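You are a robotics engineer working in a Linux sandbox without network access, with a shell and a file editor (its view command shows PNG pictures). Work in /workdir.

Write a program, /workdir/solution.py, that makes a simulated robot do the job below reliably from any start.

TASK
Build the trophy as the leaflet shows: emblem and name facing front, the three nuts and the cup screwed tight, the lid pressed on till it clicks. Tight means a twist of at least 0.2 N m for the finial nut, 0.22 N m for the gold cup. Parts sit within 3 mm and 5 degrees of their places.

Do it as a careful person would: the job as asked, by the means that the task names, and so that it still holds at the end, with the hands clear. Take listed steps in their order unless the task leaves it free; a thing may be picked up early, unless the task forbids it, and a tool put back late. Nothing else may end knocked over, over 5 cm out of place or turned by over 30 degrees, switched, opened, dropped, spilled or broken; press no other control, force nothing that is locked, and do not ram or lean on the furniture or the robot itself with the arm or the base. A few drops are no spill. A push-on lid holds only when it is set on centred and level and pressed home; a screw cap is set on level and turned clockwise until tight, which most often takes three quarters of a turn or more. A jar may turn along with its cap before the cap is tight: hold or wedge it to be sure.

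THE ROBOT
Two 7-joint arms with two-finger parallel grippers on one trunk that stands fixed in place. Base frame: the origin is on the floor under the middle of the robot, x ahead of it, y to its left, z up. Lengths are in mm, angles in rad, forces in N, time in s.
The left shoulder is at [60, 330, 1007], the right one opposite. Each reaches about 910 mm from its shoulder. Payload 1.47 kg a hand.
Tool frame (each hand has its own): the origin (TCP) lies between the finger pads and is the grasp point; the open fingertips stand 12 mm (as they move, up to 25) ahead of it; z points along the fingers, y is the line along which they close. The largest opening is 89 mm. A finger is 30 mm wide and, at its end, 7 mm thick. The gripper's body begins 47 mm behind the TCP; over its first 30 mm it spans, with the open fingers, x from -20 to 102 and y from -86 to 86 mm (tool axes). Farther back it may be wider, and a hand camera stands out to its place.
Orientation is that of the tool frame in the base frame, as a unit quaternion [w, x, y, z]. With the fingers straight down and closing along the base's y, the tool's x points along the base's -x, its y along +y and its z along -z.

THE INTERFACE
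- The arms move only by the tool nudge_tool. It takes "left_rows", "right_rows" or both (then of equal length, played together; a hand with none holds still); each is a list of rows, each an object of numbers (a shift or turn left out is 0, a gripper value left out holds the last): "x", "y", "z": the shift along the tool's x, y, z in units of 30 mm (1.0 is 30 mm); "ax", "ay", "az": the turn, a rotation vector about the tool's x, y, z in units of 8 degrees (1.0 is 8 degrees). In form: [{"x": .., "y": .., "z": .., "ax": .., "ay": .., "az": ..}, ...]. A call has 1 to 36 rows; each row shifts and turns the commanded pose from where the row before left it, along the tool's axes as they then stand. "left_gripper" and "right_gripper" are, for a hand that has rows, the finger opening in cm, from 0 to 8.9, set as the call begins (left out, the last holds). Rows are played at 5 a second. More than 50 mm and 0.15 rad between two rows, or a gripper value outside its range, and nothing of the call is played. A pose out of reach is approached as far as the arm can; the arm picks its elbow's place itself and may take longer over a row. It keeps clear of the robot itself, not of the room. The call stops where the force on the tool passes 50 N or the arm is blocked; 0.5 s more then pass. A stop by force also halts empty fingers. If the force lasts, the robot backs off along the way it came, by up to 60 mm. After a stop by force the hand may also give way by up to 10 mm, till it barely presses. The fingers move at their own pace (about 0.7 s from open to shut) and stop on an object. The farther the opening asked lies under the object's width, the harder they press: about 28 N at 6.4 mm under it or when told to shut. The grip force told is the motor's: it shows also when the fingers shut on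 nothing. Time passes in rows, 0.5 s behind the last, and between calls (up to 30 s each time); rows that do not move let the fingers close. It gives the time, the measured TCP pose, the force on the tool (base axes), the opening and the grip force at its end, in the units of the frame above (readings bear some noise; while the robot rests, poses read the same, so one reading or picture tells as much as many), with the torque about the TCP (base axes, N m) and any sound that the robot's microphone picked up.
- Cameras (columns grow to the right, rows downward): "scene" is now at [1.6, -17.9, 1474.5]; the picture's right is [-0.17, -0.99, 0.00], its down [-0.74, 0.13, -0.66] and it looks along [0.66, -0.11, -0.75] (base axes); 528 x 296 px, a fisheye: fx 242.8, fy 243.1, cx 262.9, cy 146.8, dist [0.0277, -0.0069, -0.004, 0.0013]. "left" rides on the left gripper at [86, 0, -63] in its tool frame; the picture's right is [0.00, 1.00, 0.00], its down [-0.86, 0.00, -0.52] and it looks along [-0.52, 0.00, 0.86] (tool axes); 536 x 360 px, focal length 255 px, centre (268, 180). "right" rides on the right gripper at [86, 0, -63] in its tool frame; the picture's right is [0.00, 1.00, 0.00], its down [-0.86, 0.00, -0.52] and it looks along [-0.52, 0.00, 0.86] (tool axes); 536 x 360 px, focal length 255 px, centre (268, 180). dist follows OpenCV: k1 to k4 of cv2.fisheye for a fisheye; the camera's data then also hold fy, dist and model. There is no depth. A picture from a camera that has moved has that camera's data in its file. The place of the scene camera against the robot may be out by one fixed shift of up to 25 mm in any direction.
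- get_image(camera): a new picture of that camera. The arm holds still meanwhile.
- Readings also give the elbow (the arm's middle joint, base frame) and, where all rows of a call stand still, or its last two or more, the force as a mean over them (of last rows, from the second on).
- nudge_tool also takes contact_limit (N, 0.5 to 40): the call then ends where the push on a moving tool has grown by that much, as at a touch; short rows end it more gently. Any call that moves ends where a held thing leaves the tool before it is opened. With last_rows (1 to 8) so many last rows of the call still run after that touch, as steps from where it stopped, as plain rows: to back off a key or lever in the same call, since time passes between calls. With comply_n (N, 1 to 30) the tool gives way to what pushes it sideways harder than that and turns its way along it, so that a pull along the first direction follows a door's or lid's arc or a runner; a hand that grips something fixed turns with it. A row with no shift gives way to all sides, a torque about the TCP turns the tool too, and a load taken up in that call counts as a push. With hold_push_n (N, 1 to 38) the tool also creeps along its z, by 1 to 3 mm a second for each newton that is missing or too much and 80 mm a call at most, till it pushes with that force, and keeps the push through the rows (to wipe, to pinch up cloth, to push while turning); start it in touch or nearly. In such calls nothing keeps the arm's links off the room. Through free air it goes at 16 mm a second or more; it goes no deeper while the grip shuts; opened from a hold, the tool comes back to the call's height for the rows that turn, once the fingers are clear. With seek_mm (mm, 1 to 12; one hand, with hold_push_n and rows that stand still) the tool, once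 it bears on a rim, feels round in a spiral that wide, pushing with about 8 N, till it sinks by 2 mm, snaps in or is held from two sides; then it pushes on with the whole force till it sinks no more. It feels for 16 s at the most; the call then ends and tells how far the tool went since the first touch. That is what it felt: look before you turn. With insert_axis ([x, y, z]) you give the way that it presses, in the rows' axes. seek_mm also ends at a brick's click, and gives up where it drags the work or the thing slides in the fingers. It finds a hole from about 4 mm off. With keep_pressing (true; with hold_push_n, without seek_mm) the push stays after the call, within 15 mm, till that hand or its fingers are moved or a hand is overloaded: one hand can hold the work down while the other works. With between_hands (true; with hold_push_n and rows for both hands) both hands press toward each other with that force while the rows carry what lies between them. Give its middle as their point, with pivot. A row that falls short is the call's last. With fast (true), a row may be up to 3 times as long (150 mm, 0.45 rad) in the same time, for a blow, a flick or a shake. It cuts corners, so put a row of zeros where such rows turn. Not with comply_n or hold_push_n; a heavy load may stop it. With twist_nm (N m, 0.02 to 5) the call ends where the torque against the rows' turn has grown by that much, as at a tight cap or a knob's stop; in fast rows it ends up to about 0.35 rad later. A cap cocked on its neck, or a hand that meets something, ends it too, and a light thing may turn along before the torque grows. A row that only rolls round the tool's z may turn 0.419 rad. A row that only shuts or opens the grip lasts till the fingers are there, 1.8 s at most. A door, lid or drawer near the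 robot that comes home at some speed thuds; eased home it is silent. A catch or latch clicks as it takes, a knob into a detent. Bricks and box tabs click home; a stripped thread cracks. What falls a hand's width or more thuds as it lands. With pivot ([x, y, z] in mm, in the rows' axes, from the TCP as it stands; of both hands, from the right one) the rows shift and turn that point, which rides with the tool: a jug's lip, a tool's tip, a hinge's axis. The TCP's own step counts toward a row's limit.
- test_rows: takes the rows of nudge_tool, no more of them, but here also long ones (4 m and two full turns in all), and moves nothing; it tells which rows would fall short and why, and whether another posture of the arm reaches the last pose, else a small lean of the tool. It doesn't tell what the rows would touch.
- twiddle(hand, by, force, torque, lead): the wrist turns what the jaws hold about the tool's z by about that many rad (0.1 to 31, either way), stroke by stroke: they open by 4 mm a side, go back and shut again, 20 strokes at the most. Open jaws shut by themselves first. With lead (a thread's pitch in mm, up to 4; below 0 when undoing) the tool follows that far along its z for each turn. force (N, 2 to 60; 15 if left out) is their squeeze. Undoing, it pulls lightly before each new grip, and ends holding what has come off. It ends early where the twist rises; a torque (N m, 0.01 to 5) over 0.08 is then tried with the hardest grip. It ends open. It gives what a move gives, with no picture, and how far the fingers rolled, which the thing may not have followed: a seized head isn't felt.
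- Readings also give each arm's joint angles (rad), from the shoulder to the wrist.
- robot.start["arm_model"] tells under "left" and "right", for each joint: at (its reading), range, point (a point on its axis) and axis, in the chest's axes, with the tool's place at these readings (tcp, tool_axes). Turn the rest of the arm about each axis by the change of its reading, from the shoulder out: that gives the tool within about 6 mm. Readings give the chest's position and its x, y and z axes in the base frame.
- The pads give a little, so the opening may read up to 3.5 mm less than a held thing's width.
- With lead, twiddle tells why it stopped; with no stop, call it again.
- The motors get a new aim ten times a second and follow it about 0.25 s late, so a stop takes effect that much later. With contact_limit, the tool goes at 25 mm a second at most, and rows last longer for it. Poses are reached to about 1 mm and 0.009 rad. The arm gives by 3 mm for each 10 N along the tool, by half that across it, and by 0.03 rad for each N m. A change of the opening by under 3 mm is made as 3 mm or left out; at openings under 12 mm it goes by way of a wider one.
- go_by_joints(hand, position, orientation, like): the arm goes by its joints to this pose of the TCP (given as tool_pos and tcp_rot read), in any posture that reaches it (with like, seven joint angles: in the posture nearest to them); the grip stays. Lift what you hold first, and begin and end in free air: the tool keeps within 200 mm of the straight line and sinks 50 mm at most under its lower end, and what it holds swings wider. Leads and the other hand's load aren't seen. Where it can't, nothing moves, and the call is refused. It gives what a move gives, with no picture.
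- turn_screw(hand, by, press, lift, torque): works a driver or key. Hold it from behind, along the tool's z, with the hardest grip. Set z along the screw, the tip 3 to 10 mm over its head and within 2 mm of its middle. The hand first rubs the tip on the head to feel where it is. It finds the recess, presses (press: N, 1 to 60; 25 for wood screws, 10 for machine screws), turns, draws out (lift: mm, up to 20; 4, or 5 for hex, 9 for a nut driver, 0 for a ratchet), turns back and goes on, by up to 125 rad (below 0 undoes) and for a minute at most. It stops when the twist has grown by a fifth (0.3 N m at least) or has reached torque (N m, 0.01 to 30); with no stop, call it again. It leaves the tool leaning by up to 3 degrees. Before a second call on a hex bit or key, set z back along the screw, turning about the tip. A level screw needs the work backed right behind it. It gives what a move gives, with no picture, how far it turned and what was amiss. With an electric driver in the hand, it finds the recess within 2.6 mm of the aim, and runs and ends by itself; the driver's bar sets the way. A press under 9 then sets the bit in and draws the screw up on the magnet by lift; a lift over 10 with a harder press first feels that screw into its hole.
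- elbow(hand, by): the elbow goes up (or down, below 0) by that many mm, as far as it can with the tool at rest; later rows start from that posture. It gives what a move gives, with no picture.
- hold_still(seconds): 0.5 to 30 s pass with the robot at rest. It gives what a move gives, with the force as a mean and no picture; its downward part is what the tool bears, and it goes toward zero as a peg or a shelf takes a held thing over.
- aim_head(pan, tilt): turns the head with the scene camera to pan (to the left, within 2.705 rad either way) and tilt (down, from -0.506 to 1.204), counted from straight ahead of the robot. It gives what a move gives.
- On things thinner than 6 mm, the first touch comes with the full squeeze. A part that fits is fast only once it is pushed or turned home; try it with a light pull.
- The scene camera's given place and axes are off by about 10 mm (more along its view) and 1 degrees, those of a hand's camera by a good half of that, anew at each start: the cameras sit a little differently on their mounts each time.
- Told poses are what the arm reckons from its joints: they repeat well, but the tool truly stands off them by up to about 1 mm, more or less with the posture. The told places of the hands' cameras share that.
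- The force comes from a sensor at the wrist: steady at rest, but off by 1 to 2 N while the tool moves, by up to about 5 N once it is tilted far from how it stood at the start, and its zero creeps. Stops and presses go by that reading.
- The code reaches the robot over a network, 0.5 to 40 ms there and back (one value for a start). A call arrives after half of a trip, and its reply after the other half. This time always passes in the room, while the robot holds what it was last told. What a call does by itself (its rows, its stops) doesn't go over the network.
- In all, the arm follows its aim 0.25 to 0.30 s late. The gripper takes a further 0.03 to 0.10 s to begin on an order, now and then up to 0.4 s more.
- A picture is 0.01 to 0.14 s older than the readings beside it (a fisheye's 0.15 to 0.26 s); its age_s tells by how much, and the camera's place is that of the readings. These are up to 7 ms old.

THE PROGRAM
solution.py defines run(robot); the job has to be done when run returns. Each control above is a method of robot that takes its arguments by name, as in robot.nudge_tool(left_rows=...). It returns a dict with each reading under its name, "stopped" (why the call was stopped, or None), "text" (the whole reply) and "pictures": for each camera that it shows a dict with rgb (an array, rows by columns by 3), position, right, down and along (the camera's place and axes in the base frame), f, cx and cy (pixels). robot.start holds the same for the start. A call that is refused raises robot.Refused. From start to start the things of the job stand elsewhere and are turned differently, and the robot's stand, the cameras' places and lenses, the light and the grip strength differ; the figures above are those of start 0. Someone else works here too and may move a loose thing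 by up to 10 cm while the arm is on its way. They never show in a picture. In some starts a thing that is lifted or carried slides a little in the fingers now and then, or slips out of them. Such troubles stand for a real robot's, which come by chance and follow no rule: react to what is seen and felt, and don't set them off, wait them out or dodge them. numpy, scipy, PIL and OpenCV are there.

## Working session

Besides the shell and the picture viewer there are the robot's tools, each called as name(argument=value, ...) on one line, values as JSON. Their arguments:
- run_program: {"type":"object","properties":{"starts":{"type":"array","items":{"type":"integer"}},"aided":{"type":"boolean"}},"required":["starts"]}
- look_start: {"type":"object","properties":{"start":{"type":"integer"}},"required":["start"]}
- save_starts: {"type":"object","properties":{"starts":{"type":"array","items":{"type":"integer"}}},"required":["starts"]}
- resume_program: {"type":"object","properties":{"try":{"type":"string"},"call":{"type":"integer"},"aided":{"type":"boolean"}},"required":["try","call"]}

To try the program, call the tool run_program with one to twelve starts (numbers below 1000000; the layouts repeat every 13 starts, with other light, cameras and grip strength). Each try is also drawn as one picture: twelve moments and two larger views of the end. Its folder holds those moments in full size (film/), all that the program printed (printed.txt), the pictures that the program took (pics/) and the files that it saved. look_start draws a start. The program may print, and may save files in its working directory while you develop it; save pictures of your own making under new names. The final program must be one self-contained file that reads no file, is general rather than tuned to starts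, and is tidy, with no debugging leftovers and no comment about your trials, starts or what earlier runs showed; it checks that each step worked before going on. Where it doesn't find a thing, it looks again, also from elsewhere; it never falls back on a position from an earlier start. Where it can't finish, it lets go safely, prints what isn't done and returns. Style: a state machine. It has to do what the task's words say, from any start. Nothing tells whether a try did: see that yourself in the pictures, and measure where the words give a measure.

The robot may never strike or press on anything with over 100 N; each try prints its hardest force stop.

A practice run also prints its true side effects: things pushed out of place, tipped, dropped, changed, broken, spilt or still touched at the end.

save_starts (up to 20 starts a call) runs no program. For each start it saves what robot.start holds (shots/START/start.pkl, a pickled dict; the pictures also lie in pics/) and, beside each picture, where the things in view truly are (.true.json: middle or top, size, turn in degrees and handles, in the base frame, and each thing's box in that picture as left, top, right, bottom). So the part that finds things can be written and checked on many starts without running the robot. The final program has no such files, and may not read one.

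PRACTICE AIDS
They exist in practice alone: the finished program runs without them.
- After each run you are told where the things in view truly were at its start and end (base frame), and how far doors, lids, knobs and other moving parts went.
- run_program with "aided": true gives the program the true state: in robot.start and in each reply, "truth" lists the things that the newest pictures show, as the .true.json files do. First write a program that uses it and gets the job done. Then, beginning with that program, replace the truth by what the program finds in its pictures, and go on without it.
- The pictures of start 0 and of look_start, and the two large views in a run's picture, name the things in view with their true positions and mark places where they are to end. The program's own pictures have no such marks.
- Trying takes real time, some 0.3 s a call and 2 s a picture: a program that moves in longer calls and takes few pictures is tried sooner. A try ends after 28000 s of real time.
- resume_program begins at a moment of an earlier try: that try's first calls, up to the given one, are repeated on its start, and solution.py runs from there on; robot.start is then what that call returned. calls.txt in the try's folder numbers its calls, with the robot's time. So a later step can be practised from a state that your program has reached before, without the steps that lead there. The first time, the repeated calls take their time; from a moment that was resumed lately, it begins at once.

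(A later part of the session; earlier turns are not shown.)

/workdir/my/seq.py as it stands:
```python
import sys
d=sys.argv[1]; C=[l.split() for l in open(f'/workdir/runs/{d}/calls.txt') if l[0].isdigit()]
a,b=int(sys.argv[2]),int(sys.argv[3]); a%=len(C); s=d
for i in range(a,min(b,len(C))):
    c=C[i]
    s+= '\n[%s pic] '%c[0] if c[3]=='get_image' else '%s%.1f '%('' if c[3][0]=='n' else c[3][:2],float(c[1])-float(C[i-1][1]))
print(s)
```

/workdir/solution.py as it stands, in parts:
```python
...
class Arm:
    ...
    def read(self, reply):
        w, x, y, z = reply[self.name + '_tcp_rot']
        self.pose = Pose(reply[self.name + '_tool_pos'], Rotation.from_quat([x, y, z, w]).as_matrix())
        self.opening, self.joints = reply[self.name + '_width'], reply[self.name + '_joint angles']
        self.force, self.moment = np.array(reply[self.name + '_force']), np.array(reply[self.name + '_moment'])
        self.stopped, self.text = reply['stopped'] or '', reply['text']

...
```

View /workdir/runs/066_start200/film.png

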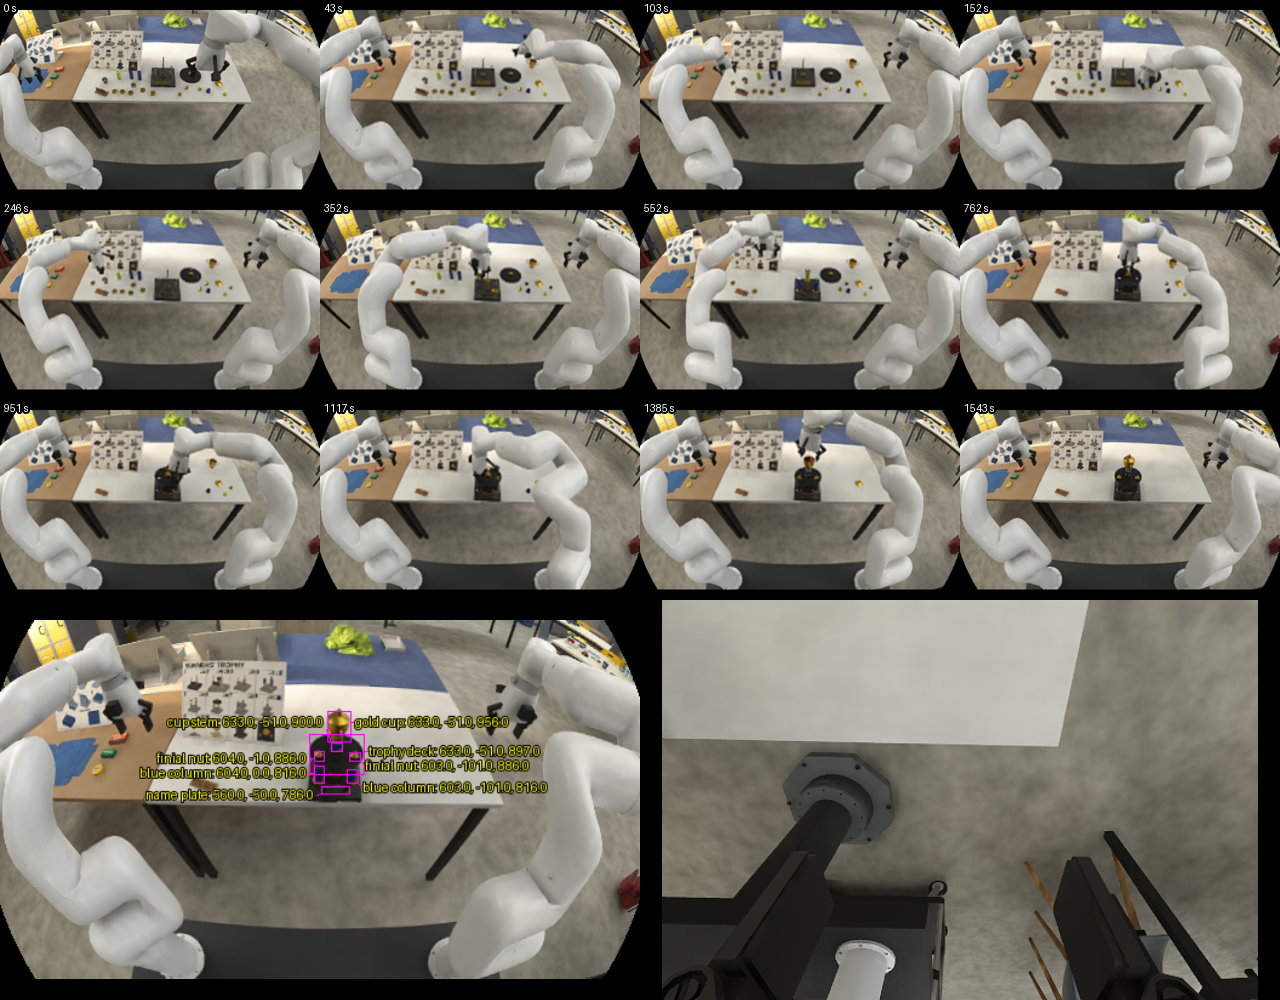

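```bash
cd /workdir/runs; python3 - <<'EOF'
import numpy as np
for s in range(189,201):
    C=[l.split() for l in open(f'/workdir/runs/066_start{s}/calls.txt') if l[0].isdigit()]
    last=max(i for i,c in enumerate(C) if c[3]=='twiddle')
    segs=[[]]
    for i in range(last+1,len(C)):
        if C[i][3]=='get_image': segs.append([])
        else: segs[-1].append(round(float(C[i][1])-float(C[i-1][1]),1))
    g=max(segs,key=sum); k=segs.index(g)
    strokes=[g[i] for i in range(2,len(g)) if 2.8<g[i-2]<4.6 and 1.2<g[i-1]<1.9]
    tail=g[max(i for i in range(2,len(g)) if 2.8<g[i-2]<4.6 and 1.2<g[i-1]<1.9)+3:]
    print(s,len(strokes),strokes,'small steps',sum(t<0.85 for t in tail),'looks after',len(segs)-k-1)
EOF
grep -v -E '^[0-9]+ [0-9.]+ s [a-z_]+$' 066_start194/calls.txt | head; python3 ../my/seq.py 066_start194 195 395 | tr '\n' ' ' | sed 's/ pic//g'
```

```text
189 8 [4.7, 8.9, 8.7, 9.5, 9.3, 9.0, 8.9, 8.9] small steps 11 looks after 19
190 8 [5.5, 8.6, 8.2, 8.0, 8.2, 7.9, 9.3, 5.9] small steps 11 looks after 4
191 8 [4.6, 9.8, 8.5, 10.2, 8.2, 8.7, 10.6, 4.9] small steps 4 looks after 7
192 8 [4.9, 11.2, 9.8, 10.2, 10.9, 10.1, 8.9, 6.6] small steps 9 looks after 7
193 8 [4.7, 8.0, 8.2, 8.3, 8.7, 8.3, 8.2, 3.4] small steps 12 looks after 24
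194 7 [9.0, 8.5, 8.1, 9.0, 7.9, 8.1, 8.1] small steps 8 looks after 4
195 8 [4.8, 8.2, 9.0, 8.7, 8.8, 8.3, 9.0, 7.2] small steps 10 looks after 4
196 8 [5.5, 8.3, 8.2, 9.0, 8.1, 8.2, 9.1, 6.2] small steps 14 looks after 4
197 8 [4.7, 8.0, 7.9, 8.0, 8.4, 8.5, 8.2, 4.2] small steps 4 looks after 7
198 8 [4.8, 9.5, 8.1, 8.2, 7.9, 8.0, 8.1, 6.7] small steps 9 looks after 4
199 8 [4.8, 8.0, 9.0, 8.2, 8.6, 8.2, 8.7, 4.9] small steps 9 looks after 7
200 9 [4.8, 9.0, 9.0, 8.4, 8.2, 8.6, 9.0, 4.0, 1.8] small steps 3 looks after 7
066_start1942.1 1.7 1.3 2.5  [200] 1.0 2.7 0.7 1.6 0.7 6.6 0.9 2.1 1.3  [210] 3.3  [212] 1.0 2.3 1.7 1.3 2.1 0.9 0.7 2.6  [221] 2.4  [223] 2.6  [225] 4.9  [227] 2.7  [229] 1.7  [231] 2.4 1.8  [234] 2.3  [236] 2.6  [238] 4.9  [240] 2.7  [242] 1.8  [244] 3.1 3.5  [247] 3.8  [249] 3.8  [251] 4.1  [253] 3.2  [255] 0.7 2.4 0.9 1.5 3.8 0.9 0.8 2.7 3.6 0.9 1.1 1.1  [268] 3.7  [270] 1.0 2.4 1.6 1.8 4.9 0.7 2.8 0.7 2.3 1.0 1.1 1.3  [283] 3.4  [285] 0.9 2.1 1.7 1.3 1.5 0.9 0.8 2.1  [294] 3.2  [296] 3.4  [298] 4.8  [300] 2.7  [302] 1.7  [304] 3.1 1.9  [307] 2.4  [309] 2.7  [311] 4.8  [313] 2.7  [315] 1.6  [317] 3.0 4.4  [320] 3.8  [322] 3.8  [324] 4.0  [326] 3.2  [328] 1.6 2.1 1.6 2.1 4.3 0.7 0.7 0.7 0.9 2.8 0.7 2.3 1.4 1.3 1.1  [344] 5.4 3.8  [347] 2.8  [349] 0.9 2.3 1.8 1.4 3.9 0.8 2.7 0.7 1.5 1.0 1.1 1.1  [362] 3.4  [364] 1.0 2.1 1.4 1.8 3.4 0.9 0.8 0.7 0.7 2.4 0.7 2.9 0.7 0.8 4.3 4.5 4.2 3.9 3.9 4.1 4.0 3.9 3.9 4.2 3.9 3.9 3.9 3.8 tw7.2 tw7.6 tw20.2  
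```

View /workdir/runs/066_start194/film.png

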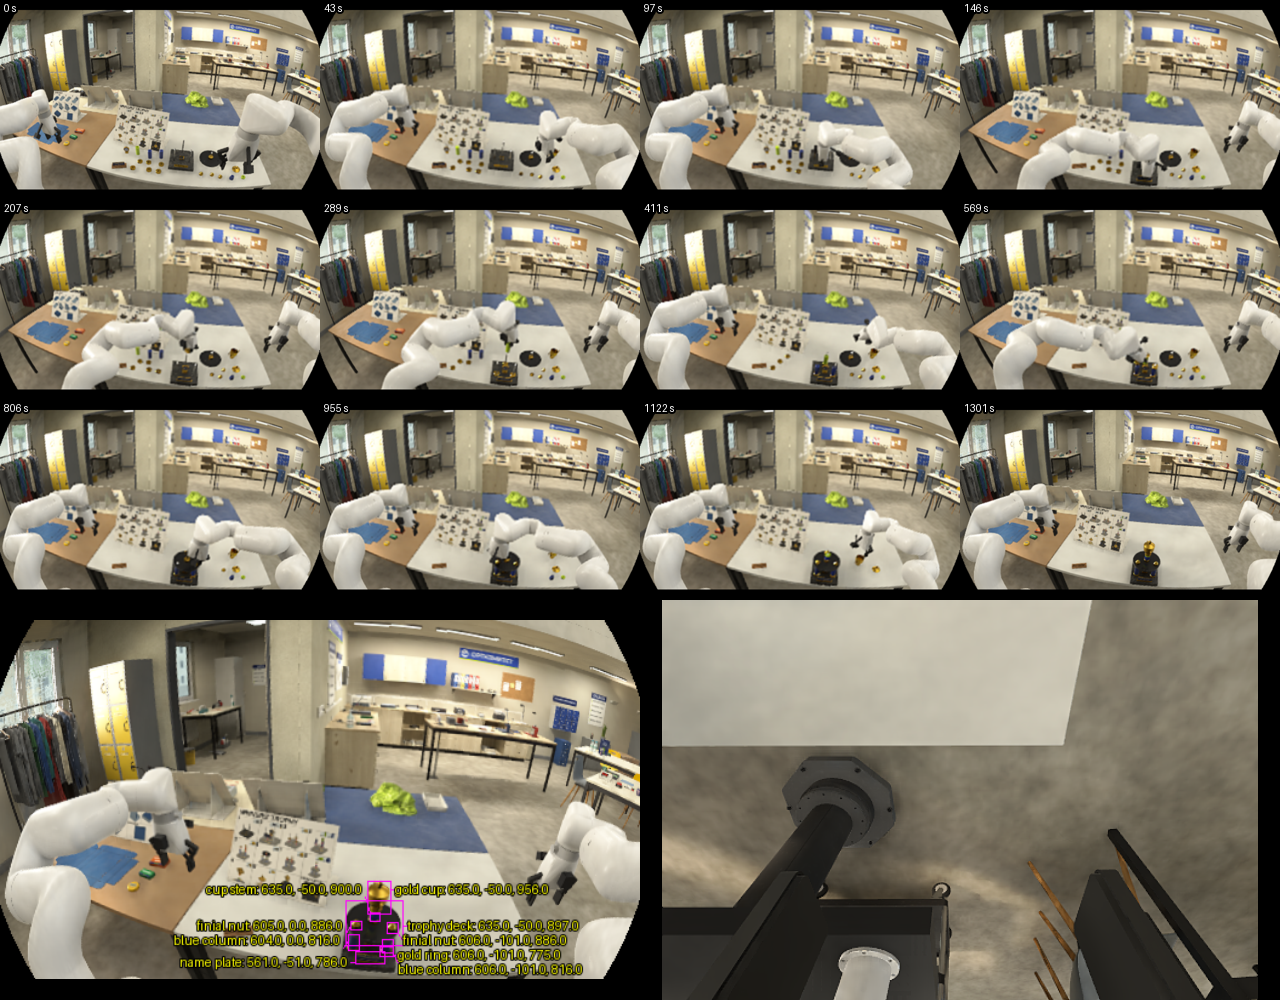

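```bash
cd /workdir/runs; python3 ../my/seq.py 066_start194 395 605 | tr '\n' ' ' | sed 's/ pic//g'; echo; python3 ../my/seq.py 066_start194 25 196 | tr '\n' ' ' | sed 's/ pic//g'; echo; cd /workdir; sed -n 1,32p solution.py; grep -n -i -E 'open\(|pickle|truth|imwrite|debug|todo|start [0-9]|run [0-9]|earlier|sleep' solution.py; python3 - <<'EOF'
import ast,re
src=open('/workdir/solution.py').read(); t=ast.parse(src)
names=[n.name for n in ast.walk(t) if isinstance(n,(ast.FunctionDef,ast.ClassDef))]
names+=[x.id for n in t.body if isinstance(n,ast.Assign) for tg in n.targets for x in ast.walk(tg) if isinstance(x,ast.Name)]
names+=[(a.asname or a.name) for n in t.body if isinstance(n,(ast.Import,ast.ImportFrom)) for a in n.names]
print('unused:',[n for n in set(names) if not n.startswith('__') and len(re.findall(r'\b'+n+r'\b',src))<2])
EOF
cmp solution.py runs/066_start200/solution.py && echo "identical to the file that ran"; cat runs/066_*/printed.txt | grep Setback | sort | uniq -c; grep -l "left the fingers" runs/066_*/printed.txt
```

```text
066_start1941.2 1.1 1.0 4.0  [400] 4.4  [402] 1.0 2.1 1.7 1.6 2.9 0.8 2.0 0.8 3.0 0.7 0.7 4.2 4.3 4.3 4.4 3.9 4.1 4.0 5.1 3.9 4.8 3.9 4.1 4.0 3.5 tw6.9 tw14.1 tw13.6 tw13.8 tw20.1 tw6.3 0.8 0.9 5.0  [437] 4.0  [439] 0.8 2.1 1.6 1.3 5.4 0.7 0.8 0.7 0.7 2.9 0.8 2.9 0.7 0.7 4.2 4.1 4.4 4.1 3.8 4.5 4.3 4.3 4.1 3.9 3.8 4.1 4.1 4.7 4.1 2.0 tw7.6 tw13.2 tw7.0 tw7.5 tw12.2 tw6.0 1.3 0.9 1.1 4.8  [480] 3.6  [482] 0.8 2.3 1.7 1.8 4.4 0.7 2.7 0.7 3.2 0.9 1.4 1.2  [495] 4.1  [497] 0.8 2.2 1.1 1.8 5.0 0.7 2.7 0.8 1.3 0.9 1.1 1.7  [510] 3.7  [512] 0.9 2.1 1.7 1.3 1.9  [518] 1.0 2.6 1.1 1.4 3.5  [524] 3.8  [526] 3.9  [528] 3.6  [530] 0.8 3.1 1.4 1.5 3.5  [536] 1.0 0.8 3.0 0.8 2.5 0.7 0.7 4.1 2.2 4.8 3.5 1.4 9.0 3.7 1.5 8.5 3.6 1.4 8.1 3.6 1.4 9.0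 3.5 1.5 7.9 3.2 1.5 8.1 4.0 1.4 8.1 0.9 1.5 0.7 0.8 0.7 0.7 0.7 0.8 0.7 0.7 1.1 1.0 1.9  [581] 4.5  [583] 0.8 2.2 0.9 1.5 6.1 0.7 0.8 4.1 0.7 0.7 0.7 0.8 0.7 0.9 0.9 1.0 1.1  [601] 3.2 1.2  [604] 5.0  
066_start1941.6  [27] 13.6  [29] 0.8 2.3 1.6 1.8 1.7 1.1 2.6 0.9 1.3 1.0 3.8  [41] 3.8  [43] 3.9  [45] 4.4  [47] 5.4  [49] 0.7 1.6 0.9 4.5 0.8 0.7 0.7 0.9 1.0 1.4 3.7  [61] 3.9 5.3  [64] 4.6  [66] 1.0 2.3 1.1 1.4 4.9 0.7 0.7 0.7 2.4 0.7 0.7 0.7 0.8 0.7 2.1 0.8 0.8 0.8 0.7 2.1 0.7 0.8 2.5 0.8 0.8 3.6 1.0 0.9 0.7 2.3  [97] 3.7  [99] 0.9 2.4 1.1 1.3 4.7  [105] 0.9 0.8 2.5 0.9 0.9 1.3 2.2  [113] 3.7  [115] 1.0 2.3 1.2 1.3 3.0 0.8 0.7 0.7 2.8 6.7 1.0 1.9 0.9  [129] 3.0  [131] 1.0 2.3 1.6 1.9 3.6 0.8 0.7 0.7 2.8 6.6 0.9 1.8 1.2  [145] 3.0  [147] 0.9 2.2 1.4 2.0 2.8 0.7 2.7 6.5 0.9 1.7 1.3  [159] 3.4  [161] 1.0 2.1 1.1 1.5 3.7  [167] 1.0 0.7 2.7 0.7 7.2 0.9 2.1 1.1  [176] 3.5  [178] 1.7 2.1 1.6 1.4 3.3  [184] 1.1 2.8 0.7 7.1 1.0 2.1 1.1  [192] 3.1  [194] 1.8 2.1  
"""Builds the trophy of the leaflet.

The hands' cameras find the parts by fitting their outlines to the pictures. The base is drawn to where both arms
reach it, and the parts go on in the leaflet's order; each step is checked by touch and by sight. What slips or is
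moved is looked for again and, if it has fallen over, stood up. `Builder`, at the end, is the state machine.
"""
import copy
import functools
import itertools
import math

import cv2
import numpy as np
from scipy import ndimage
from scipy.optimize import least_squares
from scipy.spatial import ConvexHull, cKDTree
from scipy.spatial.transform import Rotation

X, Y, Z = np.eye(3)


# ---------------------------------------------------------------- geometry

def turn(axis, degrees):
    return Rotation.from_rotvec(np.radians(degrees) * np.asarray(axis, float)).as_matrix()


def rotvec(R):
    return Rotation.from_matrix(R).as_rotvec()


def wrap(degrees, period=360):
unused: []
identical to the file that ran
      1 Setback: the blue column left the fingers
      1 Setback: the fingers missed the ring
      1 Setback: the left arm did not get where it was sent: out of reach
      1 Setback: the lid left the fingers
      2 Setback: the nut is not where it was
      2 Setback: the nut left the fingers
      1 Setback: the ring is not where it was
      3 Setback: the ring left the fingers
runs/066_start191/printed.txt
runs/066_start193/printed.txt
runs/066_start194/printed.txt
```

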